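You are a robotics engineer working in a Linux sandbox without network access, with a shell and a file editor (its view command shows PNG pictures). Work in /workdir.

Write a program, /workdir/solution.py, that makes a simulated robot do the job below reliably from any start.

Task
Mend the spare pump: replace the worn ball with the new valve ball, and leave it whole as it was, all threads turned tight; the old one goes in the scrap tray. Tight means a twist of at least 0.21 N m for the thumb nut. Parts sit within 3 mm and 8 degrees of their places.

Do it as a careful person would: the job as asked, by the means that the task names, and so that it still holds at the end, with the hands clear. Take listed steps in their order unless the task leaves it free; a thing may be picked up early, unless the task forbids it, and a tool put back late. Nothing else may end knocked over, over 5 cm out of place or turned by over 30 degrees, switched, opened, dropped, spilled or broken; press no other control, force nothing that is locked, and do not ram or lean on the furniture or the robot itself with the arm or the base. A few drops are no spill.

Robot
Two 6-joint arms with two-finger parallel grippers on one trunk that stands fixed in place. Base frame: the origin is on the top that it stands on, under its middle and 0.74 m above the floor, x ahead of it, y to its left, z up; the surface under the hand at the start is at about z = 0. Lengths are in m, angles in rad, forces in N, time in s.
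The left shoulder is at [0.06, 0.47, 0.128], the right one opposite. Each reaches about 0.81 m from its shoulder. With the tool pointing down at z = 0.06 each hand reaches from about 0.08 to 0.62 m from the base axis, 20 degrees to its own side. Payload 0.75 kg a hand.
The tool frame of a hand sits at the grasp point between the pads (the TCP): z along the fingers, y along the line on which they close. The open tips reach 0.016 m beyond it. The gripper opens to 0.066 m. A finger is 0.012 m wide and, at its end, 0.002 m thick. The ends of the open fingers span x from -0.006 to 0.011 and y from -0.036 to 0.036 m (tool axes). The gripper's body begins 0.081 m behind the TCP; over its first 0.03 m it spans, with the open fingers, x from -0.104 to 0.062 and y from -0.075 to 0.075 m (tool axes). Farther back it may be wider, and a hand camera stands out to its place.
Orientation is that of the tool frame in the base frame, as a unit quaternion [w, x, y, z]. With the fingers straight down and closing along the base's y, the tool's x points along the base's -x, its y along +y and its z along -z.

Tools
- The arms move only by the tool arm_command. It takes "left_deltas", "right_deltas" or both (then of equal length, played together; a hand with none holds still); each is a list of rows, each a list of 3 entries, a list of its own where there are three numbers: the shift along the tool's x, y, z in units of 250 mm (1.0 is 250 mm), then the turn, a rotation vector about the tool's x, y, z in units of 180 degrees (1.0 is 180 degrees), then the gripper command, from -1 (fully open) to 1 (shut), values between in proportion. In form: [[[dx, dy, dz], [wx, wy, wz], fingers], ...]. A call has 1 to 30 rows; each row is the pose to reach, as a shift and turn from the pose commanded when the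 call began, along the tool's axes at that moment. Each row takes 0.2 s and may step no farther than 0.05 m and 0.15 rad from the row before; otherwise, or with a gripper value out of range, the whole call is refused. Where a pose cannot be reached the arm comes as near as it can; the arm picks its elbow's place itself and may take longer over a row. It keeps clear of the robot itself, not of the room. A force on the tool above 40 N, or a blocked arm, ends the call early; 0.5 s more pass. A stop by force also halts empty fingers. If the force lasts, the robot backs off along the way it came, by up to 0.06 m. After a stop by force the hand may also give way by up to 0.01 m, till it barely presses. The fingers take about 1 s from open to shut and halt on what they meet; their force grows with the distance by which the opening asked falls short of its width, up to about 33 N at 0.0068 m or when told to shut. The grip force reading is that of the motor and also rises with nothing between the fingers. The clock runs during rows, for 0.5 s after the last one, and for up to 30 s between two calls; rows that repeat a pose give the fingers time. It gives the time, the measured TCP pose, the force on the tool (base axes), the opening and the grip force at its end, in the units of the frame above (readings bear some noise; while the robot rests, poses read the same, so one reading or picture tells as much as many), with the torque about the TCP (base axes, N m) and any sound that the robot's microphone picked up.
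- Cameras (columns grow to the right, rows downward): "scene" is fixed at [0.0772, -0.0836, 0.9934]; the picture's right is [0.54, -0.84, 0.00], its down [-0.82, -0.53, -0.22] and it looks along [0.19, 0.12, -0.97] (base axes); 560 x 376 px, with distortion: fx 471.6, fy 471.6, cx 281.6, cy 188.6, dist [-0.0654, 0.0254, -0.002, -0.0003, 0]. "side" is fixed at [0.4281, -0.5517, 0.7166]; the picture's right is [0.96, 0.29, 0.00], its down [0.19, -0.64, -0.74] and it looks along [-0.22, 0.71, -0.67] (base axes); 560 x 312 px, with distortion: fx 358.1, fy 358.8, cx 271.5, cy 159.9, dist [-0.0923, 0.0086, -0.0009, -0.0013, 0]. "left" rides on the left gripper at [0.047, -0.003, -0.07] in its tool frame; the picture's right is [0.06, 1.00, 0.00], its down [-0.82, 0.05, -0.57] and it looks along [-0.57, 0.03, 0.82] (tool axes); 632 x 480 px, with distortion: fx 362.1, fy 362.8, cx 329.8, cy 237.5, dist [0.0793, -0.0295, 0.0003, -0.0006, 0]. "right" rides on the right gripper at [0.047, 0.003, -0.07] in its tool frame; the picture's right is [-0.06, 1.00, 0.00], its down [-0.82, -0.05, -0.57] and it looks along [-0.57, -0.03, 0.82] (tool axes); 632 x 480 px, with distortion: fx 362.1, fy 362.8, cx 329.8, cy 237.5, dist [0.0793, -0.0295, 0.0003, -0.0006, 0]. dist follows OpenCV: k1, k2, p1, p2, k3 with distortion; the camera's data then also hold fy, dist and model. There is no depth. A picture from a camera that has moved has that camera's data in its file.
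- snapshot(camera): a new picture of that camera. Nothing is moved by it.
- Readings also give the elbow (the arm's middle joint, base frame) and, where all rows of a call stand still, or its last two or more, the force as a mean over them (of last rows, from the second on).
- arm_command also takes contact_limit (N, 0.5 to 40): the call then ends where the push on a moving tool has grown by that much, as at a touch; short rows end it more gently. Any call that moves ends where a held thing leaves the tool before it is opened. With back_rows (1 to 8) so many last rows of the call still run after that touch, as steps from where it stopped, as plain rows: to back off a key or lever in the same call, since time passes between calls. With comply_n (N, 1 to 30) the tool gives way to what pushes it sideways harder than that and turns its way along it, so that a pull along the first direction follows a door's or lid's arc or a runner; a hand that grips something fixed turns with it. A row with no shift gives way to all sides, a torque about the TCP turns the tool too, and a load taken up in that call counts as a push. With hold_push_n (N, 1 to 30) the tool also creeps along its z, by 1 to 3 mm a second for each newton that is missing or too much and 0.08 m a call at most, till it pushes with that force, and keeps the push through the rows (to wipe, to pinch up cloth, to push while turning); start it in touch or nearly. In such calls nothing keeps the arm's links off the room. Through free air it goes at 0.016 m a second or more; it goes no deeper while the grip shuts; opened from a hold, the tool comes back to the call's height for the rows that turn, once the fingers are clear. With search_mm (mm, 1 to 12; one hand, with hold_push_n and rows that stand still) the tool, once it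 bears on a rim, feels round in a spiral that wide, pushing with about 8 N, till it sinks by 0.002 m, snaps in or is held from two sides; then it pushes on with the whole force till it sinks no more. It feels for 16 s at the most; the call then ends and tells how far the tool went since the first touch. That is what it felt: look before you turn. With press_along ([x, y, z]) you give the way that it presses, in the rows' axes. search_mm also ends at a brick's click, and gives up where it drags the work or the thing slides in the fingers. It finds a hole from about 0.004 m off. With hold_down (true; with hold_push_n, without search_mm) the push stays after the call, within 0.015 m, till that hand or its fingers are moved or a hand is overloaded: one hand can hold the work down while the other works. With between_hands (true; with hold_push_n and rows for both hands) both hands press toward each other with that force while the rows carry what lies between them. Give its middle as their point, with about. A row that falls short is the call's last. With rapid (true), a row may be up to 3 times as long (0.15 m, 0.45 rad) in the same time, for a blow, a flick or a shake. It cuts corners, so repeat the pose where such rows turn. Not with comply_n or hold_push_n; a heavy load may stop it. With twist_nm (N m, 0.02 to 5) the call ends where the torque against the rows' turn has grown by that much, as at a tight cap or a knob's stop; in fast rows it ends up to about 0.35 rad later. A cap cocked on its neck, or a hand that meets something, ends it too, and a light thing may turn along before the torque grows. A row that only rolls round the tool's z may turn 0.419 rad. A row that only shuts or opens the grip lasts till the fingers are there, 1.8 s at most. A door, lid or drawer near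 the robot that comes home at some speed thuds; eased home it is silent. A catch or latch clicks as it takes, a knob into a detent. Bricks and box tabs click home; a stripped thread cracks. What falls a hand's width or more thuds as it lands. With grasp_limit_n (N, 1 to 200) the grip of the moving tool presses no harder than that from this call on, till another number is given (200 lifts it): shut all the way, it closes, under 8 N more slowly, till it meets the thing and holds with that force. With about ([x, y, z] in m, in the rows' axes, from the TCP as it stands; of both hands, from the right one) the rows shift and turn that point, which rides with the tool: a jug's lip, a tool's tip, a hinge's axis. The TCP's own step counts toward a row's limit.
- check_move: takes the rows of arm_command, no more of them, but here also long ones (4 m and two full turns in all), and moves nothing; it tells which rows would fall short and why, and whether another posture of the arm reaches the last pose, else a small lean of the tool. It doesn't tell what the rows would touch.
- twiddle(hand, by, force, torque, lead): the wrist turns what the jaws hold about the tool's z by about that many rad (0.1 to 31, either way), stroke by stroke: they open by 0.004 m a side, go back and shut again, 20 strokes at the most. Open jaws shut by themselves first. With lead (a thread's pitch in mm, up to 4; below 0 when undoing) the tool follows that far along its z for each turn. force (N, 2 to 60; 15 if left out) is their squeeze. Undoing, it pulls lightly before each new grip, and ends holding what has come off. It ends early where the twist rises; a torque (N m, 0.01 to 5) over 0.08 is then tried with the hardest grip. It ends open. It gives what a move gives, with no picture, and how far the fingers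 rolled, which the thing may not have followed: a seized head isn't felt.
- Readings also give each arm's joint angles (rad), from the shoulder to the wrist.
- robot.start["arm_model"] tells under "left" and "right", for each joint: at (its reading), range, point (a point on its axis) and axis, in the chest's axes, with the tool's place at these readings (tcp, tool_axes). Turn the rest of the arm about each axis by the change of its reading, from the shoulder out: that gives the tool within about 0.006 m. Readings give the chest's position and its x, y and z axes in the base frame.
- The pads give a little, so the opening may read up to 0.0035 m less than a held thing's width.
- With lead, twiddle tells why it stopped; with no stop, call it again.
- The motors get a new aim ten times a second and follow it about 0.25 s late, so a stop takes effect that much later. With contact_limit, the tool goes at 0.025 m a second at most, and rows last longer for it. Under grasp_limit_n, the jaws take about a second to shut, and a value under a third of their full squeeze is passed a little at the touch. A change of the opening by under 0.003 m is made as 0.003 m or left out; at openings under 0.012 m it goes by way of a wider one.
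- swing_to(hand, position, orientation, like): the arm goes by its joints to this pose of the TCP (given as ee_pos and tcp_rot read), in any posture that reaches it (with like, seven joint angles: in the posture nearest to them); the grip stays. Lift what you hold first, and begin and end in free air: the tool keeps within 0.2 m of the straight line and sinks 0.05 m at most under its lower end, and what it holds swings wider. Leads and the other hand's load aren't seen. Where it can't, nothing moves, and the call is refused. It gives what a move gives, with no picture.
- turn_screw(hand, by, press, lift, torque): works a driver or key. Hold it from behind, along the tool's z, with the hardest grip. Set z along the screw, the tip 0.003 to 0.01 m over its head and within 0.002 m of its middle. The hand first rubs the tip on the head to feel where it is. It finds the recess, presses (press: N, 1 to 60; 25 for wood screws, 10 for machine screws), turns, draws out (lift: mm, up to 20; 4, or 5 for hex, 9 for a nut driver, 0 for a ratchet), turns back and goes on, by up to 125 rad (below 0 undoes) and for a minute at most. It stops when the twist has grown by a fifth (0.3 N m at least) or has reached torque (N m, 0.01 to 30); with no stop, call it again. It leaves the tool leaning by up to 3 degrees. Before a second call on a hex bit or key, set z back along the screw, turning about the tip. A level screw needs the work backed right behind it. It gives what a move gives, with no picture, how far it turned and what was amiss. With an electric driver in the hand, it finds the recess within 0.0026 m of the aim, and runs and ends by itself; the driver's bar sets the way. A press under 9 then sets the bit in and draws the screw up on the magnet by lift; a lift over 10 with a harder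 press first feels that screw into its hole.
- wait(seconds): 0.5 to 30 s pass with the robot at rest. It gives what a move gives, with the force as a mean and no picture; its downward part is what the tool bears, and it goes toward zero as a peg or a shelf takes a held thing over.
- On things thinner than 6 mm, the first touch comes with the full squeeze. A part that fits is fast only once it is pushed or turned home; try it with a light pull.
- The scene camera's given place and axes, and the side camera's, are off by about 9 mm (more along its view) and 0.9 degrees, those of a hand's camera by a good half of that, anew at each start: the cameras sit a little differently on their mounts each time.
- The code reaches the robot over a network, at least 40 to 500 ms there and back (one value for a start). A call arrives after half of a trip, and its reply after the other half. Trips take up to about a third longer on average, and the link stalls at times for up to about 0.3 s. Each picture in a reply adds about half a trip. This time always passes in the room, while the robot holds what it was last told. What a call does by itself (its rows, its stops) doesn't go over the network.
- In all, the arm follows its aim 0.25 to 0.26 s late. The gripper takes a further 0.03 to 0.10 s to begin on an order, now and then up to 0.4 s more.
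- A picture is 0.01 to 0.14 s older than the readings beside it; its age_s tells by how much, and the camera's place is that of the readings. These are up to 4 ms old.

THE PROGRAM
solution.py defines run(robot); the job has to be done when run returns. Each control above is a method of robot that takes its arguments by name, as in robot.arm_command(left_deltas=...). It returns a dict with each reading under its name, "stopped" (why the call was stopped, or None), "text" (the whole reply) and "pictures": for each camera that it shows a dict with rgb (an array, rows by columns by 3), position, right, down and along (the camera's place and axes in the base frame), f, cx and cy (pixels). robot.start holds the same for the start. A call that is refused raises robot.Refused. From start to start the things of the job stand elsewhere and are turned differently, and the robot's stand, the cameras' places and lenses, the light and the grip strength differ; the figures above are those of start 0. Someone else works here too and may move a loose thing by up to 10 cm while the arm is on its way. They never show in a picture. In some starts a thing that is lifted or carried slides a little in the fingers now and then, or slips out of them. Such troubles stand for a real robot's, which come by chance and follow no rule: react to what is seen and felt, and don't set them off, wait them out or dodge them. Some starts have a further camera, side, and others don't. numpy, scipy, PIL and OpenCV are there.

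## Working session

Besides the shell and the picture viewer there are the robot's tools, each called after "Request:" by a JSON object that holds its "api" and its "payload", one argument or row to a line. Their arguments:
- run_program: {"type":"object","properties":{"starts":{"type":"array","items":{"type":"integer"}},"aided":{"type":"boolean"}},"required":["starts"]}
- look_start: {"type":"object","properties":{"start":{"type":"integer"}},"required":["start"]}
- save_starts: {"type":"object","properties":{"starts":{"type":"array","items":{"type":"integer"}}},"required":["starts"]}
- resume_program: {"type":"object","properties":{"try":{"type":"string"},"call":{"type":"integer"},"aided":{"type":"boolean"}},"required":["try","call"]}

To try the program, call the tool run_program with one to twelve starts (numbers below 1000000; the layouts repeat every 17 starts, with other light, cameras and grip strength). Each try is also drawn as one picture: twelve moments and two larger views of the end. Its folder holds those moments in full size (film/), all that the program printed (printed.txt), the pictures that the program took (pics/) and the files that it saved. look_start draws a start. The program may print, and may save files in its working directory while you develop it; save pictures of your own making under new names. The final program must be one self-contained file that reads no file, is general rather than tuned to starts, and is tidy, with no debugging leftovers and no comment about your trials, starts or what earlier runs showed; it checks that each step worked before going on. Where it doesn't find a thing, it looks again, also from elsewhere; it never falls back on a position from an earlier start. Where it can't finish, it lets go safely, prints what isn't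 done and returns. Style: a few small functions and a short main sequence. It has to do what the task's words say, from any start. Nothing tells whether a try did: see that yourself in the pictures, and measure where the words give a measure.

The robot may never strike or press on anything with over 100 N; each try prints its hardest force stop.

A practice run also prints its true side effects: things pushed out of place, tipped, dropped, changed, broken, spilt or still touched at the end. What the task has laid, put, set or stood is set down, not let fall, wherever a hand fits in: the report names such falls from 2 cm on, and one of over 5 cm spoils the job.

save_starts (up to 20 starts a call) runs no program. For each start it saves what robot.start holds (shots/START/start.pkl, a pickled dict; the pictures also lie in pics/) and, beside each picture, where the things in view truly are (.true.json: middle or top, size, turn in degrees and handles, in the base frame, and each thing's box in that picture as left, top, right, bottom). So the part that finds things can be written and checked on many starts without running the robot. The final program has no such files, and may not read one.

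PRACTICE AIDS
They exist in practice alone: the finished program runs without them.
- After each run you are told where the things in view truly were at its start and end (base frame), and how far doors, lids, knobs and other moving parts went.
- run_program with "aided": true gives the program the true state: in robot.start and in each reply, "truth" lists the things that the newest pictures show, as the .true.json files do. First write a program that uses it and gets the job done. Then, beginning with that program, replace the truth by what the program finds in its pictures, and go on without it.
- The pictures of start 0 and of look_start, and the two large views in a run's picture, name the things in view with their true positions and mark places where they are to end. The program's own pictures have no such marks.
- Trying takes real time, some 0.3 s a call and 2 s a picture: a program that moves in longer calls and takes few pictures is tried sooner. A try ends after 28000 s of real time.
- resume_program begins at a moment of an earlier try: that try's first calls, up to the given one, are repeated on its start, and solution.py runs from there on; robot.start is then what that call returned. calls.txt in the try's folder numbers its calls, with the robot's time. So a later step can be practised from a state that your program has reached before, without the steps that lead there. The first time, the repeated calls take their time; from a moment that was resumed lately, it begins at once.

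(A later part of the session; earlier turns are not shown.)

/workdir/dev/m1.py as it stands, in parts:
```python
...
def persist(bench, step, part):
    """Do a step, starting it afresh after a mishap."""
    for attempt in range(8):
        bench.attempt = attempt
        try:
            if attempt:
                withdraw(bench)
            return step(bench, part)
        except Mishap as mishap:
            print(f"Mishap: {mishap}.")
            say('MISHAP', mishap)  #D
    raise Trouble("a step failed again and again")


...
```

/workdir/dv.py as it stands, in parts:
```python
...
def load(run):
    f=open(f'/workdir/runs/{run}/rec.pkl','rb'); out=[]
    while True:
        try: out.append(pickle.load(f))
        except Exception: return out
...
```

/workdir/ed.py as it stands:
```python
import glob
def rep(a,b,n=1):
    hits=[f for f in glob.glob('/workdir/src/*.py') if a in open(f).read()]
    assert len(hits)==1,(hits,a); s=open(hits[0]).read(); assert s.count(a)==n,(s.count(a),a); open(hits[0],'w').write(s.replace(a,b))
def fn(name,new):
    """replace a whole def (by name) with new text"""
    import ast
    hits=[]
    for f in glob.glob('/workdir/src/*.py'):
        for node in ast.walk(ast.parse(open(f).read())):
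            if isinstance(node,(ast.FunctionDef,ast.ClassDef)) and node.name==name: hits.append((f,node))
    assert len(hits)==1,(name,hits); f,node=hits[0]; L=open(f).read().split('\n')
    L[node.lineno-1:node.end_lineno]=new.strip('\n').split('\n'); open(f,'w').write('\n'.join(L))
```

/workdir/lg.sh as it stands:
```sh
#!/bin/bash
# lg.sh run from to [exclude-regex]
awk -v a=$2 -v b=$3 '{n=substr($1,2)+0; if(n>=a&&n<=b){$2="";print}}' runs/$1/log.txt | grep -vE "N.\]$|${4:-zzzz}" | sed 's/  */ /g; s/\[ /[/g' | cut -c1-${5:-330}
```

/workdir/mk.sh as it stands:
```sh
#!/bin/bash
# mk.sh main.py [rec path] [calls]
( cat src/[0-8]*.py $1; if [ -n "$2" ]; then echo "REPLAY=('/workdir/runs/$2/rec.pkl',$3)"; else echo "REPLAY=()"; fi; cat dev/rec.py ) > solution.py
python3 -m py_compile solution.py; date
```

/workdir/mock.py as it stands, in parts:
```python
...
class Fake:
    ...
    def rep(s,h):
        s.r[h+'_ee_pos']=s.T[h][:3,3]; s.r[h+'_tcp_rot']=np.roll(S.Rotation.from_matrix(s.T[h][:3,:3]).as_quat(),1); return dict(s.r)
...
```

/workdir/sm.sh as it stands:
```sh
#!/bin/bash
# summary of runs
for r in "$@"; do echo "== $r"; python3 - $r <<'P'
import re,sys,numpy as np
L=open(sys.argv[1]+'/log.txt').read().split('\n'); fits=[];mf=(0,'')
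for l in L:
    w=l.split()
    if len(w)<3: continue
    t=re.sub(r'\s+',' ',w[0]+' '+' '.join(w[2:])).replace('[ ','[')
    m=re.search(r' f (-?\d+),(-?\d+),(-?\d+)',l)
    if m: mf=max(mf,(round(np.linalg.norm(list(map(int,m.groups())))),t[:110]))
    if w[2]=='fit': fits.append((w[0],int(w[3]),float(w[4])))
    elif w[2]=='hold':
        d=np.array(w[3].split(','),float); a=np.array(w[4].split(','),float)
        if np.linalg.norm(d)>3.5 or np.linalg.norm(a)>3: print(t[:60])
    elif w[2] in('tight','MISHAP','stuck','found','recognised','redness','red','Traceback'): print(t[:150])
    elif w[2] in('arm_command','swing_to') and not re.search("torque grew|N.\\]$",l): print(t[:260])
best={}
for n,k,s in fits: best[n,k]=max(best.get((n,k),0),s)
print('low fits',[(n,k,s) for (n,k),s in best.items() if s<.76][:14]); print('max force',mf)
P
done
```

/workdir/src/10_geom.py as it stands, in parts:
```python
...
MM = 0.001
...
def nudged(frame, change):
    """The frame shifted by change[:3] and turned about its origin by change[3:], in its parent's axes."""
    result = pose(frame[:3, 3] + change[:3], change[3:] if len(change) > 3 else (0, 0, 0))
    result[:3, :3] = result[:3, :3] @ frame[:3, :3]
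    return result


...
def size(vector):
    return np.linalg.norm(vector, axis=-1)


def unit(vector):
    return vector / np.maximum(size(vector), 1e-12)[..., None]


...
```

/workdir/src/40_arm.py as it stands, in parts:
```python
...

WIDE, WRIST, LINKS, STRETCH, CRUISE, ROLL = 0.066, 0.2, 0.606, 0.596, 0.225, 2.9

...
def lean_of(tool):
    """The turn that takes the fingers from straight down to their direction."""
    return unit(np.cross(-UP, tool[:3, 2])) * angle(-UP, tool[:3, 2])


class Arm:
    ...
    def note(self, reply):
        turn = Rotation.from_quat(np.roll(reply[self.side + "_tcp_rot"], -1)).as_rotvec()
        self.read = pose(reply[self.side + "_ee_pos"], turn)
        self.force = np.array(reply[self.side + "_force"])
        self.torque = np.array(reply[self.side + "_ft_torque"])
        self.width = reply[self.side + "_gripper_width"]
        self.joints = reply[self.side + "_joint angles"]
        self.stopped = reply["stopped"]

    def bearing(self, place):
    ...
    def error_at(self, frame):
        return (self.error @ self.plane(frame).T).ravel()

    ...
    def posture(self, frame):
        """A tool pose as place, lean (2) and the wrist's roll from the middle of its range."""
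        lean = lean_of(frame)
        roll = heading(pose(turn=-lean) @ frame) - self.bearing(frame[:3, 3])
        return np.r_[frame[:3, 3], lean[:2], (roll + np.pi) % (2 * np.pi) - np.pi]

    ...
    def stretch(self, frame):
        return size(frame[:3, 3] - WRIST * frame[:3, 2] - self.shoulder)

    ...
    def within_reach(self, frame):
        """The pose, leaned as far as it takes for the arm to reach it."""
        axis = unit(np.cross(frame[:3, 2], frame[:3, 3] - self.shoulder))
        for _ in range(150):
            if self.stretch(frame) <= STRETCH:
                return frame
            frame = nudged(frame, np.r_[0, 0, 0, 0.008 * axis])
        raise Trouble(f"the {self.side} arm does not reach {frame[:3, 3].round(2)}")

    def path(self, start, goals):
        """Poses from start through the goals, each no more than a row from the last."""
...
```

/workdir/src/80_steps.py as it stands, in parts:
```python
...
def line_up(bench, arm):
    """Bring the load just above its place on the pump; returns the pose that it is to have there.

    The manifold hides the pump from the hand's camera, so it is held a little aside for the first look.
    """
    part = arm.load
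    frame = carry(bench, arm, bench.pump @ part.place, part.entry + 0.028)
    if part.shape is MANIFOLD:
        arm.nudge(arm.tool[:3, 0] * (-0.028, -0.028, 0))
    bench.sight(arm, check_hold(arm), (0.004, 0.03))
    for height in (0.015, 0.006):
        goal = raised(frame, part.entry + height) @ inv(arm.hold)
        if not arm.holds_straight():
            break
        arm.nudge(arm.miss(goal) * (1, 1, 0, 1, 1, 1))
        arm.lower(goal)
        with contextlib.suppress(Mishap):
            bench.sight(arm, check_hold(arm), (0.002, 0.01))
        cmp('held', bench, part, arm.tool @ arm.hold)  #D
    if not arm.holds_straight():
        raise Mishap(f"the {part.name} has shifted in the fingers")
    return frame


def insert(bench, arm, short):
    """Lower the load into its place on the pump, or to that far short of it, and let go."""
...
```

```bash
cd /workdir && for r in runs/013*; do echo $r; grep -E "held manifold|spot manifold" $r/log.txt | tail -3 | cut -d' ' -f1,3- | sed 's/  */ /g'| cut -c1-150; done; grep -hE "held (left|right) nut" runs/013*/log.txt | awk 'NR%2==0' | cut -d' ' -f1,3- | sed 's/  */ /g'; ./lg.sh 013_start113 333 350 zzz 140
```

```text
runs/013_start104
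#342 held manifold [ 4.9 0.9 131.5] tilt [1.1 1.6] yaw 0.4 true [ 5. 1. 165.] 2
#344 held manifold [ -0.9 -0.4 131.4] tilt [ 0.3 -0.1] yaw 0.2 true [ 0. -1. 165.] 0
#370 spot manifold [ 0.2 -0.1 88. ] tilt [-0. 0.1] yaw 0.0 true [ 1. -1. 122.] 0
runs/013_start105
#343 held manifold [ 3.1 2.4 128.4] tilt [0.8 1.3] yaw -0.0 true [ 4. 1. 161.] 1
#345 held manifold [ -0.6 -0.4 130.1] tilt [-0.1 0. ] yaw 0.0 true [ 0. -2. 163.] 0
#372 spot manifold [ 0.2 0.1 88. ] tilt [-0.2 0. ] yaw 0.1 true [ 0. -1. 122.] 0
runs/013_start106
#335 held manifold [ 1.8 -1.9 126.7] tilt [ 1.2 -1.6] yaw 0.1 true [ 3. -2. 160.] 2
#337 held manifold [ -0.7 -0.7 127.4] tilt [-0.1 0.1] yaw 0.1 true [ 0. 0. 161.] 1
#363 spot manifold [ 0. 0. 88.] tilt [-0.1 0. ] yaw -0.0 true [ 1. 1. 122.] 0
runs/013_start108
#346 held manifold [ 3.8 -2.2 130.8] tilt [ 0.9 -2. ] yaw -0.2 true [ 4. -3. 165.] 2
#348 held manifold [ -1.1 -0.2 131.9] tilt [-0.2 -0.3] yaw -0.6 true [ -1. 0. 165.] 0
#372 spot manifold [-0.1 0. 88. ] tilt [ 0.1 -0. ] yaw -0.1 true [ 0. 1. 122.] 0
runs/013_start110
#340 held manifold [ 2.5 1.3 128.1] tilt [1.2 1.6] yaw 0.1 true [ 4. 3. 161.] 2
#342 held manifold [ -0.6 0.8 127.3] tilt [0.2 0.3] yaw -0.5 true [ 0. 1. 161.] 1
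#371 spot manifold [ 0. 0. 88.] tilt [-0. 0.] yaw -0.0 true [ 1. 0. 122.] 0
runs/013_start111
#342 held manifold [ 2.9 -3.2 133.9] tilt [ 0.2 -1.8] yaw 0.1 true [ 3. -6. 167.] 2
#345 held manifold [ -1.1 -0.3 133.5] tilt [0.2 0.3] yaw -1.0 true [ -1. -1. 166.] 0
#371 spot manifold [-0. 0. 88.] tilt [-0. -0.] yaw -0.0 true [ 0. -1. 122.] 0
runs/013_start112
#346 held manifold [ 4.4 -0.6 130.4] tilt [1.3 2.3] yaw -0.4 true [ 6. 1. 163.] 3
#348 held manifold [ 0.8 0.9 130.8] tilt [-0. -0.3] yaw 0.1 true [ 2. 0. 163.] 0
#374 spot manifold [ 0.2 -0. 88. ] tilt [-0.2 -0. ] yaw 0.2 true [ 1. 1. 122.] 0
runs/013_start113
#336 held manifold [ 3.5 0.8 129. ] tilt [1.7 1.2] yaw -0.5 true [ 5. 3. 161.] 3
#338 held manifold [ -2.3 0.3 127.1] tilt [ 0.3 -0. ] yaw 0.2 true [ -1. 2. 160.] 1
#354 spot manifold [ 0. 0. 88.] tilt [-0. 0.] yaw -0.0 true [ 0. 1. 122.] 0
#394 held left nut [ 0.1 110.7 119.4] tilt [ 0.2 -0.1] yaw 179.7 true [ 0. 109. 131.] 1
#485 held right nut [ -0.6 -110.4 118.3] tilt [-0.3 -0.5] yaw -134.8 true [ 0. -112. 130.] 2
#396 held left nut [ 0.8 109.4 120.1] tilt [-0.2 -0.1] yaw 164.9 true [ 1. 108. 131.] 1
#485 held right nut [ -0.6 -110.4 120.4] tilt [-0.2 -0.1] yaw -149.8 true [ 1. -111. 132.] 1
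#397 held left nut [ 0.3 109.1 118. ] tilt [-0.2 0.6] yaw -180.0 true [ 1. 112. 132.] 0
#493 held right nut [ 0.3 -110.1 119.1] tilt [0.1 0. ] yaw -150.0 true [ -1. -109. 130.] 2
#395 held left nut [ 0.5 110.6 119.4] tilt [-0.2 0.1] yaw 179.8 true [ 1. 111. 130.] 1
#491 held right nut [ -0.7 -110. 118.6] tilt [0.3 0.5] yaw -59.8 true [ 0. -109. 130.] 1
#392 held left nut [ 0.4 110.3 120.6] tilt [-0.7 0.2] yaw -164.9 true [ 2. 109. 132.] 1
#580 held right nut [ 0.6 -110.4 114.9] tilt [-0.2 0.1] yaw 164.8 true [ 0. -112. 126.] 1
#391 held left nut [ -0.4 110.2 120.2] tilt [ 0.1 -0.5] yaw 179.9 true [ 1. 111. 130.] 1
#487 held right nut [ -0.6 -110.4 120.2] tilt [-0.3 -0.2] yaw -134.7 true [ 0. -109. 132.] 2
#379 held left nut [ -1.6 110. 116.7] tilt [ 0.3 -0.3] yaw 164.8 true [ -1. 110. 128.] 1
#475 held right nut [ -0. -109.6 119.4] tilt [0.2 0.7] yaw -134.9 true [ 0. -109. 131.] 0
#334 fit 7 0.9
#334 hold 0.0,-0.0,5.0 -0.0,0.1,-0.2 [0.0061 0.0018 -1. 0. -0.0001 0.0705]
#334 fit 13 0.85
#334 err right -3.8,-2.5,2.7 0.1,-1.9,1.8
#336 fit 7 0.92
#336 hold 0.7,0.6,-0.1 -0.5,0.7,0.3 [-0.0059 -0.0076 -1. 0.0007 0.0004 0.0704]
#336 fit 13 0.83
#336 err right -4.4,-1.4,1.9 0.3,-1.6,1.7
#336 held manifold [3.5 0.8 129. ] tilt [1.7 1.2] yaw -0.5 true [5. 3. 161.] 3
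#338 fit 7 0.91
#338 hold 0.0,0.0,-0.0 0.0,-0.0,-0.0 [-0.0058 -0.0075 -1. 0.0007 0.0004 0.0704]
#338 fit 13 0.96
#338 err right -5.0,-1.1,1.3 0.3,-1.4,1.8
#338 held manifold [-2.3 0.3 127.1] tilt [0.3 -0. ] yaw 0.2 true [-1. 2. 160.] 1
#339 lower 2.8,0.2,-45.6 0.1,-0.3,-0.2 r z196.0 lag 1,2,-23 f 3,6,-1 tq 0.01 w 29.3
#340 lower 2.5,0.2,-43.2 0.1,-0.1,-0.2 r z193.6 lag -1,2,-22 f 4,6,2 tq 0.01 w 29.3
#341 lower 0.5,-0.2,-42.8 -0.2,0.2,0.0 r z193.2 lag -1,2,-19 f 4,5,2 tq 0.02 w 29.3
#342 lower -0.3,-0.3,-39.7 -0.2,0.3,0.1 r z190.1 lag -1,2,-19 f 2,4,-0 tq -0.01 w 29.3
#343 lower 0.2,0.0,-35.3 -0.2,0.2,0.0 r z185.7 lag -1,2,-21 f 3,6,0 tq 0.08 w 29.3
#344 lower 0.3,0.6,-35.2 -0.1,0.2,0.0 r z185.6 lag -1,1,-18 f -0,-1,-4 tq -0.03 w 29.3
#345 lower 0.1,0.5,-35.4 -0.1,0.2,0.0 r z185.8 lag -1,1,-15 f 1,1,-2 tq -0.05 w 29.3
#346 lower -0.7,-0.1,-34.6 -0.4,0.3,-0.2 r z185.0 lag -1,1,-13 f 1,4,8 tq 0.04 w 29.3
#347 fit 7 0.93
#347 hold 0.2,0.1,-0.0 -0.1,0.2,-0.0 [-0.0087 -0.0092 -0.9999 0.0009 0.0005 0.0704]
#347 stuck manifold [0.5 0.2 114.7] tilt [-0.1 -0.4] yaw 0.3 true [2. 2. 148.] 0
#348 arm_command ['the right tool went since the first touch: [0.0, -0.0021, -0.028]', 'stopped in row 5 (right hand): it sank and bears aga
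#349 fit 7 0.89
#349 hold 3.6,-4.3,-2.6 4.3,2.0,-0.6 [-0.0434 0.0663 -0.9969 0.0045 -0.0038 0.0678]
#349 stuck manifold [-1.8 -0.8 88.5] tilt [0.3 -0.8] yaw -0.4 true [0. 1. 122.] 0
```

```bash
cd /workdir && cat > /tmp/e.py <<'E'
import sys; sys.path.insert(0,'/workdir')
from ed import *
rep('''        self.stopped = reply["stopped"]
''','''        self.stopped = "out of reach" if "out of reach" in reply["text"] else reply["stopped"]
''')
fn('reaches','''
    def bend(self, frame):
        """The angle between the forearm and the fingers."""
        wrist = frame[:3, 3] - WRIST * frame[:3, 2] - self.shoulder
        slope = np.arcsin(unit(wrist)[2]) - np.arccos(min(1, size(wrist) / LINKS))
        return slope - np.arctan2(frame[2, 2], frame[:2, 2] @ unit(wrist[:2]))

    def reaches(self, goal):
        """Whether the arm gets to a tool pose clear of the mast and with its wrist well within its range."""
        frame = nudged(goal, -self.error_at(goal))
        wrist = frame[:3, 3] - WRIST * frame[:3, 2] - self.shoulder
        mast = size(np.linspace(self.shoulder, self.shoulder + wrist, 20)[:, :2]).min()
        return (0.22 < size(wrist) < STRETCH and size(wrist[:2]) > 0.12 and mast > 0.075
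                and 0.3 < self.bend(frame) < BEND and abs(self.posture(frame)[5]) < 2.7 - size(lean_of(frame)))
''')
rep('''            if self.stretch(frame) <= STRETCH:
''','''            if self.stretch(frame) <= STRETCH and self.bend(frame) <= BEND:
''')
rep("for _ in range(150):","for _ in range(200):")
rep("WIDE, WRIST, LINKS, STRETCH, CRUISE, ROLL = 0.066, 0.2, 0.606, 0.596, 0.225, 2.9","WIDE, WRIST, LINKS, STRETCH, CRUISE = 0.066, 0.2, 0.606, 0.596, 0.225\nBEND, ROLL = 2.14, 2.9")
rep("part.entry + 0.028)","part.entry + 0.028 + 4 * MM * part.weight)")
E
python3 /tmp/e.py; sed -i 's/except Mishap as mishap:/except (Mishap, bench.robot.Refused) as mishap:/' dev/m1.py
python3 - <<'E'
s=open('/workdir/sm.sh').read()
s=s.replace("elif w[2] in('tight','MISHAP','stuck','found','recognised','redness','red','Traceback'): print(t[:150])","""elif w[2] in('MISHAP','found','recognised','Traceback','DROP'): print(t[:130])
    elif w[2]=='stuck': stuck.append(w[0]+w[3])
    elif w[2]=='tight':
        x=np.array(re.findall(r'-?\\d\\.\\d*',l.split('tight')[1]),float); tight.append(float(x.max()))
    elif w[2]=='red' and float(w[4])<.9: print(t)
    elif 'since the first touch' in l and 'it sank' in l: pass""").replace("fits=[];","fits=[];stuck=[];tight=[];").replace("if s<.76][:14]); print('max force',mf)","if s<.66][:8],'F',mf[0],mf[1][:10],'tight',tight,'stuck',*stuck)").replace("np.linalg.norm(d)>3.5 or np.linalg.norm(a)>3: print(t[:60])","np.linalg.norm(d)>4.5 or np.linalg.norm(a)>4: print(t.split('[')[0])")
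open('/workdir/sm.sh','w').write(s)
E
./sm.sh runs/013_start11[13]; python3 -c "
from dv import *
print(repr(load('013_start106')[0].get('text'))[:200])"; ./mk.sh dev/m1.py && python3 mock.py 13 | cut -c1-100
```

```text
== runs/013_start111
#482 arm_command ['stopped in row 5 (right hand): the held thing left the tool; the commanded pose is now the measured one']
#482 MISHAP the right nut slipped out of the fingers
#487 recognised right nut 0.8877005347593583
#487 found right nut [-119. -268.8 21.9] tilt [0.4 1.3] yaw 0.0 true [-125. -268. 12.] 180
#521 MISHAP the right nut does not stand where it was put
#526 recognised right nut 0.916030534351145
#526 found right nut [171. -136.1 8.3] tilt [1.1 53.7] yaw 88.9 true [170. -127. 13.] 68
low fits [('#342', 13, 0), ('#521', 3, 0.51)] F 18 #175 lower tight [0.43, 0.45, 0.43] stuck #399left #401left #590right #592right
== runs/013_start113
#334 hold 0.0,-0.0,5.0 -0.0,0.1,-0.2 
#349 hold 3.6,-4.3,-2.6 4.3,2.0,-0.6 
low fits [] F 14 #52 lift 0 tight [0.39, 0.41, 0.39] stuck #347manifold #349manifold
'time: 0.0\nleft_ee_pos: [0.2637, 0.122, 0.3062]\nleft_tcp_rot: [-0.003, 0.001, 1.0, 0.006]\nleft_force: [0.1, 0.5, -0.1]\nleft_ft_torque: [-0.05, -0.01, 0.02]\nleft_gripper_width: 0.066\nleft_grip_fo
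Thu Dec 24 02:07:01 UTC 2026
13 The pump is mended.
wall 15 cpu 15 02:07:16
free manifold [('left', ([0.05 , 0.195]), 30, (0.005))];free left nut [('left', ([0.32, 0.43]), 0, (
```

Request:
{"api": "run_program", "payload": {
  "starts": [114,115,116,117,118,119,120,121,122,123,124,126],
  "aided": true
}}

```text
start 114: the program ran to its end; ended at 760 s after 585 calls; force stops 0; side effects: none; picture: runs/014_start114/film.png
truly, at the start (base frame, m): valve ball middle [0.29, -0.056, 0.011], turned 47.0 degrees; manifold middle [0.185, -0.04, 0.122], turned -90.0 degrees; thumb nut middle [0.185, 0.07, 0.11], turned -90.0 degrees; thumb nut middle [0.185, -0.15, 0.11], turned -90.0 degrees; pump scrap top [0.299, 0.252, 0.004], turned -81.0 degrees; leaflet middle [0.472, -0.098, 0.133], turned -96.0 degrees; scrap tray middle [0.299, 0.252, 0.015], turned -81.0 degrees; ball rest middle [0.265, -0.29, 0.006], turned -90.0 degrees
truly, at the end (base frame, m): manifold middle [0.185, -0.041, 0.122], turned -90.0 degrees; thumb nut middle [0.185, 0.07, 0.11], turned -131.0 degrees; thumb nut middle [0.185, -0.15, 0.11], turned -101.0 degrees; worn ball middle [0.297, 0.255, 0.015], turned -6.0 degrees; pump scrap top [0.296, 0.254, 0.004], turned -81.0 degrees; ball rest middle [0.265, -0.29, 0.006], turned -90.0 degrees; scrap tray middle [0.296, 0.254, 0.015], turned -81.0 degrees; sealed lacquer tin middle [0.555, 0.49, 0.039], turned -45.0 degrees; sealed spares carton middle [0.545, -0.405, 0.015], turned -94.0 degrees; sealed spares carton middle [0.545, 0.325, 0.015], turned -84.0 degrees; painted swatch middle [0.565, -0.56, 0.009], turned -120.0 degrees; leaflet middle [0.472, -0.098, 0.133], turned -96.0 degrees
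The pump is mended.
wall 1050 cpu 27 02:26:12

start 115: the program ran to its end; ended at 831 s after 584 calls; force stops 0; side effects: none; picture: runs/014_start115/film.png
truly, at the start (base frame, m): valve ball middle [0.09, -0.025, 0.011], turned 23.0 degrees; manifold middle [0.235, 0.06, 0.122], turned -90.0 degrees; thumb nut middle [0.235, 0.17, 0.11], turned -90.0 degrees; thumb nut middle [0.235, -0.05, 0.11], turned -90.0 degrees; pump scrap top [0.304, 0.279, 0.004], turned 7.0 degrees; scrap tray middle [0.304, 0.279, 0.015], turned 7.0 degrees; leaflet middle [0.503, 0.088, 0.133], turned -85.0 degrees; ball rest middle [0.315, -0.19, 0.006], turned -90.0 degrees; painted swatch middle [0.615, -0.46, 0.009], turned -120.0 degrees
truly, at the end (base frame, m): valve ball middle [0.234, 0.016, 0.108], turned -20.0 degrees; manifold middle [0.235, 0.061, 0.122], turned -90.0 degrees; thumb nut middle [0.235, 0.17, 0.11], turned -141.0 degrees; thumb nut middle [0.235, -0.05, 0.11], turned -118.0 degrees; worn ball middle [0.31, 0.284, 0.015], turned -83.0 degrees; pump scrap top [0.307, 0.277, 0.004], turned 7.0 degrees; scrap tray middle [0.307, 0.277, 0.015], turned 7.0 degrees; ball rest middle [0.315, -0.19, 0.006], turned -90.0 degrees; sealed spares carton middle [0.595, 0.425, 0.015], turned -84.0 degrees; sealed spares carton middle [0.595, -0.305, 0.015], turned -94.0 degrees; painted swatch middle [0.615, -0.46, 0.009], turned -120.0 degrees; sealed lacquer tin middle [0.605, 0.59, 0.039], turned -45.0 degrees; leaflet middle [0.503, 0.088, 0.133], turned -85.0 degrees
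The pump is mended.
wall 1120 cpu 28 02:26:49

start 116: the program ran to its end; ended at 907 s after 624 calls; force stops 0; side effects: none; picture: runs/014_start116/film.png
truly, at the start (base frame, m): valve ball middle [0.298, -0.095, 0.011], turned 169.0 degrees; manifold middle [0.185, -0.04, 0.122], turned -90.0 degrees; thumb nut middle [0.185, 0.07, 0.11], turned -90.0 degrees; thumb nut middle [0.185, -0.15, 0.11], turned -90.0 degrees; pump scrap top [0.166, 0.222, 0.004], turned 177.0 degrees; leaflet middle [0.495, -0.078, 0.133], turned -93.0 degrees; ball rest middle [0.265, -0.29, 0.006], turned -90.0 degrees; scrap tray middle [0.166, 0.222, 0.015], turned 177.0 degrees; sealed spares carton middle [0.545, -0.405, 0.015], turned -94.0 degrees
truly, at the end (base frame, m): valve ball middle [0.185, -0.085, 0.108], turned -174.0 degrees; manifold middle [0.184, -0.04, 0.122], turned -90.0 degrees; thumb nut middle [0.185, 0.07, 0.11], turned -123.0 degrees; thumb nut middle [0.185, -0.15, 0.11], turned -103.0 degrees; worn ball middle [0.17, 0.224, 0.015], turned -107.0 degrees; pump scrap top [0.167, 0.22, 0.004], turned 177.0 degrees; ball rest middle [0.265, -0.29, 0.006], turned -90.0 degrees; scrap tray middle [0.167, 0.22, 0.015], turned 177.0 degrees; sealed spares carton middle [0.545, -0.405, 0.015], turned -94.0 degrees; sealed lacquer tin middle [0.555, 0.49, 0.039], turned -45.0 degrees; sealed spares carton middle [0.545, 0.325, 0.015], turned -84.0 degrees; painted swatch middle [0.565, -0.56, 0.009], turned -120.0 degrees; leaflet middle [0.495, -0.078, 0.133], turned -93.0 degrees
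Mishap: the manifold does not go into its place.
The pump is mended.
wall 1236 cpu 27 02:28:45

start 117: the program ran to its end; ended at 366 s after 226 calls; force stops 0; side effects: none; picture: runs/014_start117/film.png
truly, at the start (base frame, m): valve ball middle [0.274, 0.118, 0.011], turned 132.0 degrees; manifold middle [0.135, 0.01, 0.122], turned -90.0 degrees; thumb nut middle [0.135, 0.12, 0.11], turned -90.0 degrees; thumb nut middle [0.135, -0.1, 0.11], turned -90.0 degrees; pump scrap top [0.084, 0.193, 0.004], turned -158.0 degrees; leaflet middle [0.412, -0.002, 0.133], turned -80.0 degrees; sealed spares carton middle [0.495, -0.355, 0.015], turned -94.0 degrees; painted swatch middle [0.515, -0.51, 0.009], turned -120.0 degrees; scrap tray middle [0.084, 0.193, 0.015], turned -158.0 degrees; ball rest middle [0.215, -0.24, 0.006], turned -90.0 degrees; sealed spares carton middle [0.495, 0.375, 0.015], turned -84.0 degrees; sealed lacquer tin middle [0.505, -0.74, 0.039], turned -113.0 degrees
truly, at the end (base frame, m): valve ball middle [0.274, 0.118, 0.011], turned 132.0 degrees; manifold middle [0.136, 0.009, 0.122], turned -90.0 degrees; thumb nut middle [0.358, 0.327, 0.012], turned -3.0 degrees; thumb nut middle [0.12, -0.222, 0.012], turned -164.0 degrees; pump scrap top [0.084, 0.193, 0.004], turned -158.0 degrees; scrap tray middle [0.084, 0.193, 0.015], turned -158.0 degrees; ball rest middle [0.215, -0.24, 0.006], turned -90.0 degrees; sealed spares carton middle [0.495, -0.355, 0.015], turned -94.0 degrees; painted swatch middle [0.515, -0.51, 0.009], turned -120.0 degrees; sealed spares carton middle [0.495, 0.375, 0.015], turned -84.0 degrees; sealed lacquer tin middle [0.505, -0.74, 0.039], turned -113.0 degrees
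Mishap: the manifold slipped out of the fingers.
Mishap: the left arm was stopped: stopped in row 4 (left hand): the arm was blocked (upper arm on something outside); the commanded pose is now the measured one.
Mishap: the left arm was stopped: stopped in row 4 (left hand): the arm was blocked (upper arm on something outside); the commanded pose is now the measured one.
Mishap: the left arm was stopped: stopped in row 4 (left hand): the arm was blocked (upper arm on something outside); the commanded pose is now the measured one.
Mishap: the left arm was stopped: stopped in row 5 (left hand): the arm was blocked; the commanded pose is now the measured one.
Mishap: the left arm was stopped: stopped in row 4 (left hand): the arm was blocked; the commanded pose is now the measured one.
Mishap: the left arm was stopped: stopped in row 4 (left hand): the arm was blocked (upper arm on something outside); the commanded pose is now the measured one.
Mishap: the left arm was stopped: stopped in row 4 (left hand): the arm was blocked; the commanded pose is now the measured one.
Stopped: a step failed again and again. Not done: take off the manifold; single out the worn ball; take off the cage; scrap the worn ball; put on the new ball; put on the cage; put on the manifold; screw on the left nut; screw on the right nut; screw on the left nut.
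wall 548 cpu 37 02:16:55

start 118: the program ran to its end; ended at 157 s after 88 calls; force stops 0; side effects: none; picture: runs/014_start118/film.png
truly, at the start (base frame, m): valve ball middle [0.267, -0.15, 0.011], turned -164.0 degrees; manifold middle [0.185, -0.04, 0.122], turned -90.0 degrees; thumb nut middle [0.185, 0.07, 0.11], turned -90.0 degrees; thumb nut middle [0.185, -0.15, 0.11], turned -90.0 degrees; pump scrap top [0.214, 0.192, 0.004], turned -21.0 degrees; leaflet middle [0.487, -0.096, 0.133], turned -94.0 degrees; sealed lacquer tin middle [0.555, 0.49, 0.039], turned -45.0 degrees; ball rest middle [0.265, -0.29, 0.006], turned -90.0 degrees; sealed spares carton middle [0.545, 0.325, 0.015], turned -84.0 degrees; sealed spares carton middle [0.545, -0.405, 0.015], turned -94.0 degrees; scrap tray middle [0.214, 0.192, 0.015], turned -21.0 degrees
truly, at the end (base frame, m): valve ball middle [0.267, -0.15, 0.011], turned -164.0 degrees; manifold middle [0.185, -0.04, 0.122], turned -90.0 degrees; thumb nut middle [0.063, 0.209, 0.012], turned -104.0 degrees; thumb nut middle [0.185, -0.15, 0.11], turned -90.0 degrees; pump scrap top [0.214, 0.192, 0.004], turned -21.0 degrees; ball rest middle [0.265, -0.29, 0.006], turned -90.0 degrees; scrap tray middle [0.214, 0.192, 0.015], turned -21.0 degrees; sealed lacquer tin middle [0.555, 0.49, 0.039], turned -45.0 degrees; sealed spares carton middle [0.545, -0.405, 0.015], turned -94.0 degrees; sealed spares carton middle [0.545, 0.325, 0.015], turned -84.0 degrees; painted swatch middle [0.565, -0.56, 0.009], turned -120.0 degrees; leaflet middle [0.487, -0.096, 0.133], turned -94.0 degrees
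Mishap: the left arm was stopped: stopped in row 9 (left hand): the arm was blocked; the commanded pose is now the measured one.
Mishap: the left arm was stopped: stopped in row 4 (left hand): the arm was blocked (upper arm on something outside); the commanded pose is now the measured one.
Mishap: the left arm was stopped: stopped in row 4 (left hand): the arm was blocked (upper arm on something outside); the commanded pose is now the measured one.
Mishap: the left arm was stopped: stopped in row 4 (left hand): the arm was blocked; the commanded pose is now the measured one.
Mishap: the left arm was stopped: stopped in row 4 (left hand): the arm was blocked (upper arm on something outside); the commanded pose is now the measured one.
Mishap: the left arm was stopped: stopped in row 4 (left hand): the arm was blocked (upper arm on something outside); the commanded pose is now the measured one.
Mishap: the left arm was stopped: stopped in row 4 (left hand): the arm was blocked (upper arm on something outside); the commanded pose is now the measured one.
Mishap: the left arm was stopped: stopped in row 8 (left hand): the arm was blocked (upper arm on something outside); the commanded pose is now the measured one.
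Stopped: a step failed again and again. Not done: take off the left nut; take off the right nut; take off the manifold; single out the worn ball; take off the cage; scrap the worn ball; put on the new ball; put on the cage; put on the manifold; screw on the left nut; screw on the right nut; screw on the left nut.
wall 198 cpu 5 02:11:27

start 119: the program ran to its end; ended at 876 s after 580 calls; force stops 0; side effects: none; picture: runs/014_start119/film.png
truly, at the start (base frame, m): valve ball middle [0.373, 0.061, 0.011], turned 163.0 degrees; manifold middle [0.285, 0.01, 0.122], turned -90.0 degrees; thumb nut middle [0.285, 0.12, 0.11], turned -90.0 degrees; thumb nut middle [0.285, -0.1, 0.11], turned -90.0 degrees; pump scrap top [0.26, 0.187, 0.004], turned -161.0 degrees; scrap tray middle [0.26, 0.187, 0.015], turned -161.0 degrees; ball rest middle [0.365, -0.24, 0.006], turned -90.0 degrees; leaflet middle [0.586, 0.027, 0.133], turned -83.0 degrees
truly, at the end (base frame, m): valve ball middle [0.285, -0.035, 0.108], turned -144.0 degrees; manifold middle [0.285, 0.009, 0.122], turned -90.0 degrees; thumb nut middle [0.285, 0.12, 0.11], turned -136.0 degrees; thumb nut middle [0.285, -0.1, 0.11], turned -110.0 degrees; worn ball middle [0.257, 0.182, 0.015], turned -101.0 degrees; pump scrap top [0.262, 0.184, 0.004], turned -161.0 degrees; ball rest middle [0.365, -0.24, 0.006], turned -90.0 degrees; scrap tray middle [0.262, 0.184, 0.015], turned -161.0 degrees; sealed spares carton middle [0.645, -0.355, 0.015], turned -94.0 degrees; sealed spares carton middle [0.645, 0.375, 0.015], turned -84.0 degrees
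The pump is mended.
wall 1184 cpu 27 02:27:31

start 120: the program ran to its end; ended at 744 s after 592 calls; force stops 0; side effects: none; picture: runs/014_start120/film.png
truly, at the start (base frame, m): valve ball middle [0.384, -0.111, 0.011], turned 86.0 degrees; manifold middle [0.285, -0.04, 0.122], turned -90.0 degrees; thumb nut middle [0.285, 0.07, 0.11], turned -90.0 degrees; thumb nut middle [0.285, -0.15, 0.11], turned -90.0 degrees; pump scrap top [0.372, 0.185, 0.004], turned -109.0 degrees; scrap tray middle [0.372, 0.185, 0.015], turned -109.0 degrees; ball rest middle [0.365, -0.29, 0.006], turned -90.0 degrees; leaflet middle [0.595, -0.002, 0.133], turned -83.0 degrees
truly, at the end (base frame, m): valve ball middle [0.284, -0.085, 0.108], turned 86.0 degrees; manifold middle [0.285, -0.041, 0.122], turned -90.0 degrees; thumb nut middle [0.285, 0.07, 0.11], turned -142.0 degrees; thumb nut middle [0.285, -0.15, 0.11], turned -100.0 degrees; worn ball middle [0.373, 0.187, 0.015], turned -53.0 degrees; pump scrap top [0.373, 0.185, 0.004], turned -109.0 degrees; ball rest middle [0.365, -0.29, 0.006], turned -90.0 degrees; scrap tray middle [0.373, 0.185, 0.015], turned -109.0 degrees; sealed spares carton middle [0.645, -0.405, 0.015], turned -94.0 degrees; sealed lacquer tin middle [0.655, 0.49, 0.039], turned -45.0 degrees
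The pump is mended.
wall 1092 cpu 27 02:25:58

start 121: the program ran to its end; ended at 152 s after 93 calls; force stops 0; side effects: none; picture: runs/014_start121/film.png
truly, at the start (base frame, m): valve ball middle [0.379, 0.056, 0.011], turned -167.0 degrees; manifold middle [0.285, -0.04, 0.122], turned -90.0 degrees; thumb nut middle [0.285, 0.07, 0.11], turned -90.0 degrees; thumb nut middle [0.285, -0.15, 0.11], turned -90.0 degrees; pump scrap top [0.321, 0.213, 0.004], turned 69.0 degrees; scrap tray middle [0.321, 0.213, 0.015], turned 69.0 degrees; ball rest middle [0.365, -0.29, 0.006], turned -90.0 degrees; leaflet middle [0.55, -0.064, 0.133], turned -97.0 degrees
truly, at the end (base frame, m): valve ball middle [0.379, 0.056, 0.011], turned -167.0 degrees; manifold middle [0.285, -0.04, 0.122], turned -90.0 degrees; thumb nut middle [0.084, 0.206, 0.012], turned -127.0 degrees; thumb nut middle [0.285, -0.15, 0.11], turned -90.0 degrees; pump scrap top [0.321, 0.213, 0.004], turned 69.0 degrees; ball rest middle [0.365, -0.29, 0.006], turned -90.0 degrees; scrap tray middle [0.321, 0.213, 0.015], turned 69.0 degrees; sealed spares carton middle [0.645, -0.405, 0.015], turned -94.0 degrees; sealed lacquer tin middle [0.655, 0.49, 0.039], turned -45.0 degrees
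Mishap: the left arm was stopped: stopped in row 8 (left hand): the arm was blocked; the commanded pose is now the measured one.
Mishap: the left arm was stopped: stopped in row 3 (left hand): the arm was blocked (upper arm on something outside); the commanded pose is now the measured one.
Mishap: the left arm was stopped: stopped in row 4 (left hand): the arm was blocked (upper arm on something outside); the commanded pose is now the measured one.
Mishap: the left arm was stopped: stopped in row 4 (left hand): the arm was blocked; the commanded pose is now the measured one.
Mishap: the left arm was stopped: stopped in row 5 (left hand): the arm was blocked (upper arm on something outside); the commanded pose is now the measured one.
Mishap: the left arm was stopped: stopped in row 9 (left hand): the arm was blocked (upper arm on something outside); the commanded pose is now the measured one.
Mishap: the left arm was stopped: stopped in row 6 (left hand): the arm was blocked (upper arm on something outside); the commanded pose is now the measured one.
Mishap: the left arm was stopped: stopped in row 6 (left hand): the arm was blocked (upper arm on something outside); the commanded pose is now the measured one.
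Stopped: a step failed again and again. Not done: take off the left nut; take off the right nut; take off the manifold; single out the worn ball; take off the cage; scrap the worn ball; put on the new ball; put on the cage; put on the manifold; screw on the left nut; screw on the right nut; screw on the left nut.
wall 191 cpu 6 02:11:54

start 122: the program ran to its end; ended at 768 s after 622 calls; force stops 0; side effects: none; picture: runs/014_start122/film.png
truly, at the start (base frame, m): valve ball middle [0.195, -0.158, 0.011], turned -2.0 degrees; manifold middle [0.285, -0.04, 0.122], turned -90.0 degrees; thumb nut middle [0.285, 0.07, 0.11], turned -90.0 degrees; thumb nut middle [0.285, -0.15, 0.11], turned -90.0 degrees; pump scrap top [0.32, 0.238, 0.004], turned -71.0 degrees; scrap tray middle [0.32, 0.238, 0.015], turned -71.0 degrees; ball rest middle [0.365, -0.29, 0.006], turned -90.0 degrees; leaflet middle [0.603, -0.008, 0.133], turned -86.0 degrees
truly, at the end (base frame, m): valve ball middle [0.285, -0.085, 0.108], turned 59.0 degrees; manifold middle [0.285, -0.041, 0.122], turned -90.0 degrees; thumb nut middle [0.285, 0.07, 0.11], turned -151.0 degrees; thumb nut middle [0.285, -0.15, 0.11], turned -100.0 degrees; worn ball middle [0.318, 0.231, 0.015], turned -11.0 degrees; pump scrap top [0.321, 0.237, 0.004], turned -71.0 degrees; ball rest middle [0.365, -0.29, 0.006], turned -90.0 degrees; scrap tray middle [0.321, 0.237, 0.015], turned -71.0 degrees; sealed spares carton middle [0.645, -0.405, 0.015], turned -94.0 degrees; sealed lacquer tin middle [0.655, 0.49, 0.039], turned -45.0 degrees
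The pump is mended.
wall 1068 cpu 28 02:26:32

start 123: the program ran to its end; ended at 827 s after 574 calls; force stops 0; side effects: none; picture: runs/014_start123/film.png
truly, at the start (base frame, m): valve ball middle [0.393, 0.041, 0.011], turned 95.0 degrees; manifold middle [0.235, 0.01, 0.122], turned -90.0 degrees; thumb nut middle [0.235, 0.12, 0.11], turned -90.0 degrees; thumb nut middle [0.235, -0.1, 0.11], turned -90.0 degrees; pump scrap top [0.293, 0.223, 0.004], turned -62.0 degrees; scrap tray middle [0.293, 0.223, 0.015], turned -62.0 degrees; ball rest middle [0.315, -0.24, 0.006], turned -90.0 degrees; leaflet middle [0.536, 0.063, 0.133], turned -90.0 degrees
truly, at the end (base frame, m): valve ball middle [0.235, -0.034, 0.108], turned 110.0 degrees; manifold middle [0.235, 0.011, 0.122], turned -90.0 degrees; thumb nut middle [0.235, 0.12, 0.11], turned -141.0 degrees; thumb nut middle [0.235, -0.1, 0.11], turned -106.0 degrees; worn ball middle [0.296, 0.227, 0.015], turned 15.0 degrees; pump scrap top [0.293, 0.223, 0.004], turned -62.0 degrees; ball rest middle [0.315, -0.24, 0.006], turned -90.0 degrees; scrap tray middle [0.293, 0.223, 0.015], turned -62.0 degrees; sealed spares carton middle [0.595, 0.375, 0.015], turned -84.0 degrees; sealed spares carton middle [0.595, -0.355, 0.015], turned -94.0 degrees; sealed lacquer tin middle [0.605, 0.54, 0.039], turned -45.0 degrees; painted swatch middle [0.615, -0.51, 0.009], turned -120.0 degrees
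The pump is mended.
wall 1156 cpu 27 02:27:02

start 124: the program ran to its end; ended at 769 s after 580 calls; force stops 0; side effects: none; picture: runs/014_start124/film.png
truly, at the start (base frame, m): valve ball middle [0.137, -0.198, 0.011], turned -30.0 degrees; manifold middle [0.185, 0.06, 0.122], turned -90.0 degrees; thumb nut middle [0.185, 0.17, 0.11], turned -90.0 degrees; thumb nut middle [0.185, -0.05, 0.11], turned -90.0 degrees; pump scrap top [0.313, 0.113, 0.004], turned 19.0 degrees; scrap tray middle [0.313, 0.113, 0.015], turned 19.0 degrees; leaflet middle [0.517, 0.079, 0.133], turned -94.0 degrees; painted swatch middle [0.565, -0.46, 0.009], turned -120.0 degrees; ball rest middle [0.265, -0.19, 0.006], turned -90.0 degrees; sealed spares carton middle [0.545, -0.305, 0.015], turned -94.0 degrees; sealed lacquer tin middle [0.555, -0.69, 0.039], turned -113.0 degrees; sealed spares carton middle [0.545, 0.425, 0.015], turned -84.0 degrees
truly, at the end (base frame, m): valve ball middle [0.184, 0.016, 0.108], turned -29.0 degrees; manifold middle [0.185, 0.06, 0.122], turned -90.0 degrees; thumb nut middle [0.185, 0.17, 0.11], turned -145.0 degrees; thumb nut middle [0.185, -0.05, 0.11], turned -111.0 degrees; worn ball middle [0.317, 0.115, 0.015], turned -87.0 degrees; pump scrap top [0.314, 0.112, 0.004], turned 19.0 degrees; ball rest middle [0.265, -0.19, 0.006], turned -90.0 degrees; sealed spares carton middle [0.545, 0.425, 0.015], turned -84.0 degrees; sealed spares carton middle [0.545, -0.305, 0.015], turned -94.0 degrees; painted swatch middle [0.565, -0.46, 0.009], turned -120.0 degrees; sealed lacquer tin middle [0.555, 0.59, 0.039], turned -45.0 degrees; scrap tray middle [0.314, 0.112, 0.015], turned 19.0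 degrees; sealed lacquer tin middle [0.555, -0.69, 0.039], turned -113.0 degrees
The pump is mended.
wall 1067 cpu 28 02:25:58

start 126: the program ran to its end; ended at 510 s after 410 calls; force stops 0; side effects: none; picture: runs/014_start126/film.png
truly, at the start (base frame, m): valve ball middle [0.472, -0.304, 0.011], turned -47.0 degrees; manifold middle [0.285, -0.04, 0.122], turned -90.0 degrees; thumb nut middle [0.285, 0.07, 0.11], turned -90.0 degrees; thumb nut middle [0.285, -0.15, 0.11], turned -90.0 degrees; pump scrap top [0.282, 0.188, 0.004], turned -118.0 degrees; scrap tray middle [0.282, 0.188, 0.015], turned -118.0 degrees; ball rest middle [0.365, -0.29, 0.006], turned -90.0 degrees; leaflet middle [0.575, -0.008, 0.133], turned -96.0 degrees
truly, at the end (base frame, m): valve ball middle [0.284, -0.084, 0.108], turned 31.0 degrees; manifold middle [0.284, -0.04, 0.122], turned -90.0 degrees; thumb nut middle [0.027, 0.123, 0.012], turned -69.0 degrees; thumb nut middle [0.255, -0.287, 0.012], turned -155.0 degrees; worn ball middle [0.285, 0.188, 0.015], turned -62.0 degrees; pump scrap top [0.282, 0.187, 0.004], turned -118.0 degrees; ball rest middle [0.365, -0.29, 0.006], turned -90.0 degrees; scrap tray middle [0.282, 0.187, 0.015], turned -118.0 degrees; sealed spares carton middle [0.645, -0.405, 0.015], turned -94.0 degrees; sealed lacquer tin middle [0.655, 0.49, 0.039], turned -45.0 degrees
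Mishap: the left nut slipped out of the fingers.
Mishap: the left arm was stopped: stopped in row 7 (left hand): the arm was blocked (upper arm on something outside); the commanded pose is now the measured one.
Mishap: the left arm was stopped: stopped in row 7 (left hand): the arm was blocked (upper arm on something outside); the commanded pose is now the measured one.
Mishap: the left arm was stopped: stopped in row 7 (left hand): the arm was blocked (upper arm on something outside); the commanded pose is now the measured one.
Mishap: the left arm was stopped: stopped in row 7 (left hand): the arm was blocked (upper arm on something outside); the commanded pose is now the measured one.
Mishap: the left arm was stopped: stopped in row 7 (left hand): the arm was blocked (upper arm on something outside); the commanded pose is now the measured one.
Mishap: the left arm was stopped: stopped in row 7 (left hand): the arm was blocked (upper arm on something outside); the commanded pose is now the measured one.
Mishap: the left arm was stopped: stopped in row 7 (left hand): the arm was blocked (upper arm on something outside); the commanded pose is now the measured one.
Stopped: a step failed again and again. Not done: screw on the left nut; screw on the right nut; screw on the left nut.
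wall 740 cpu 30 02:21:04
```

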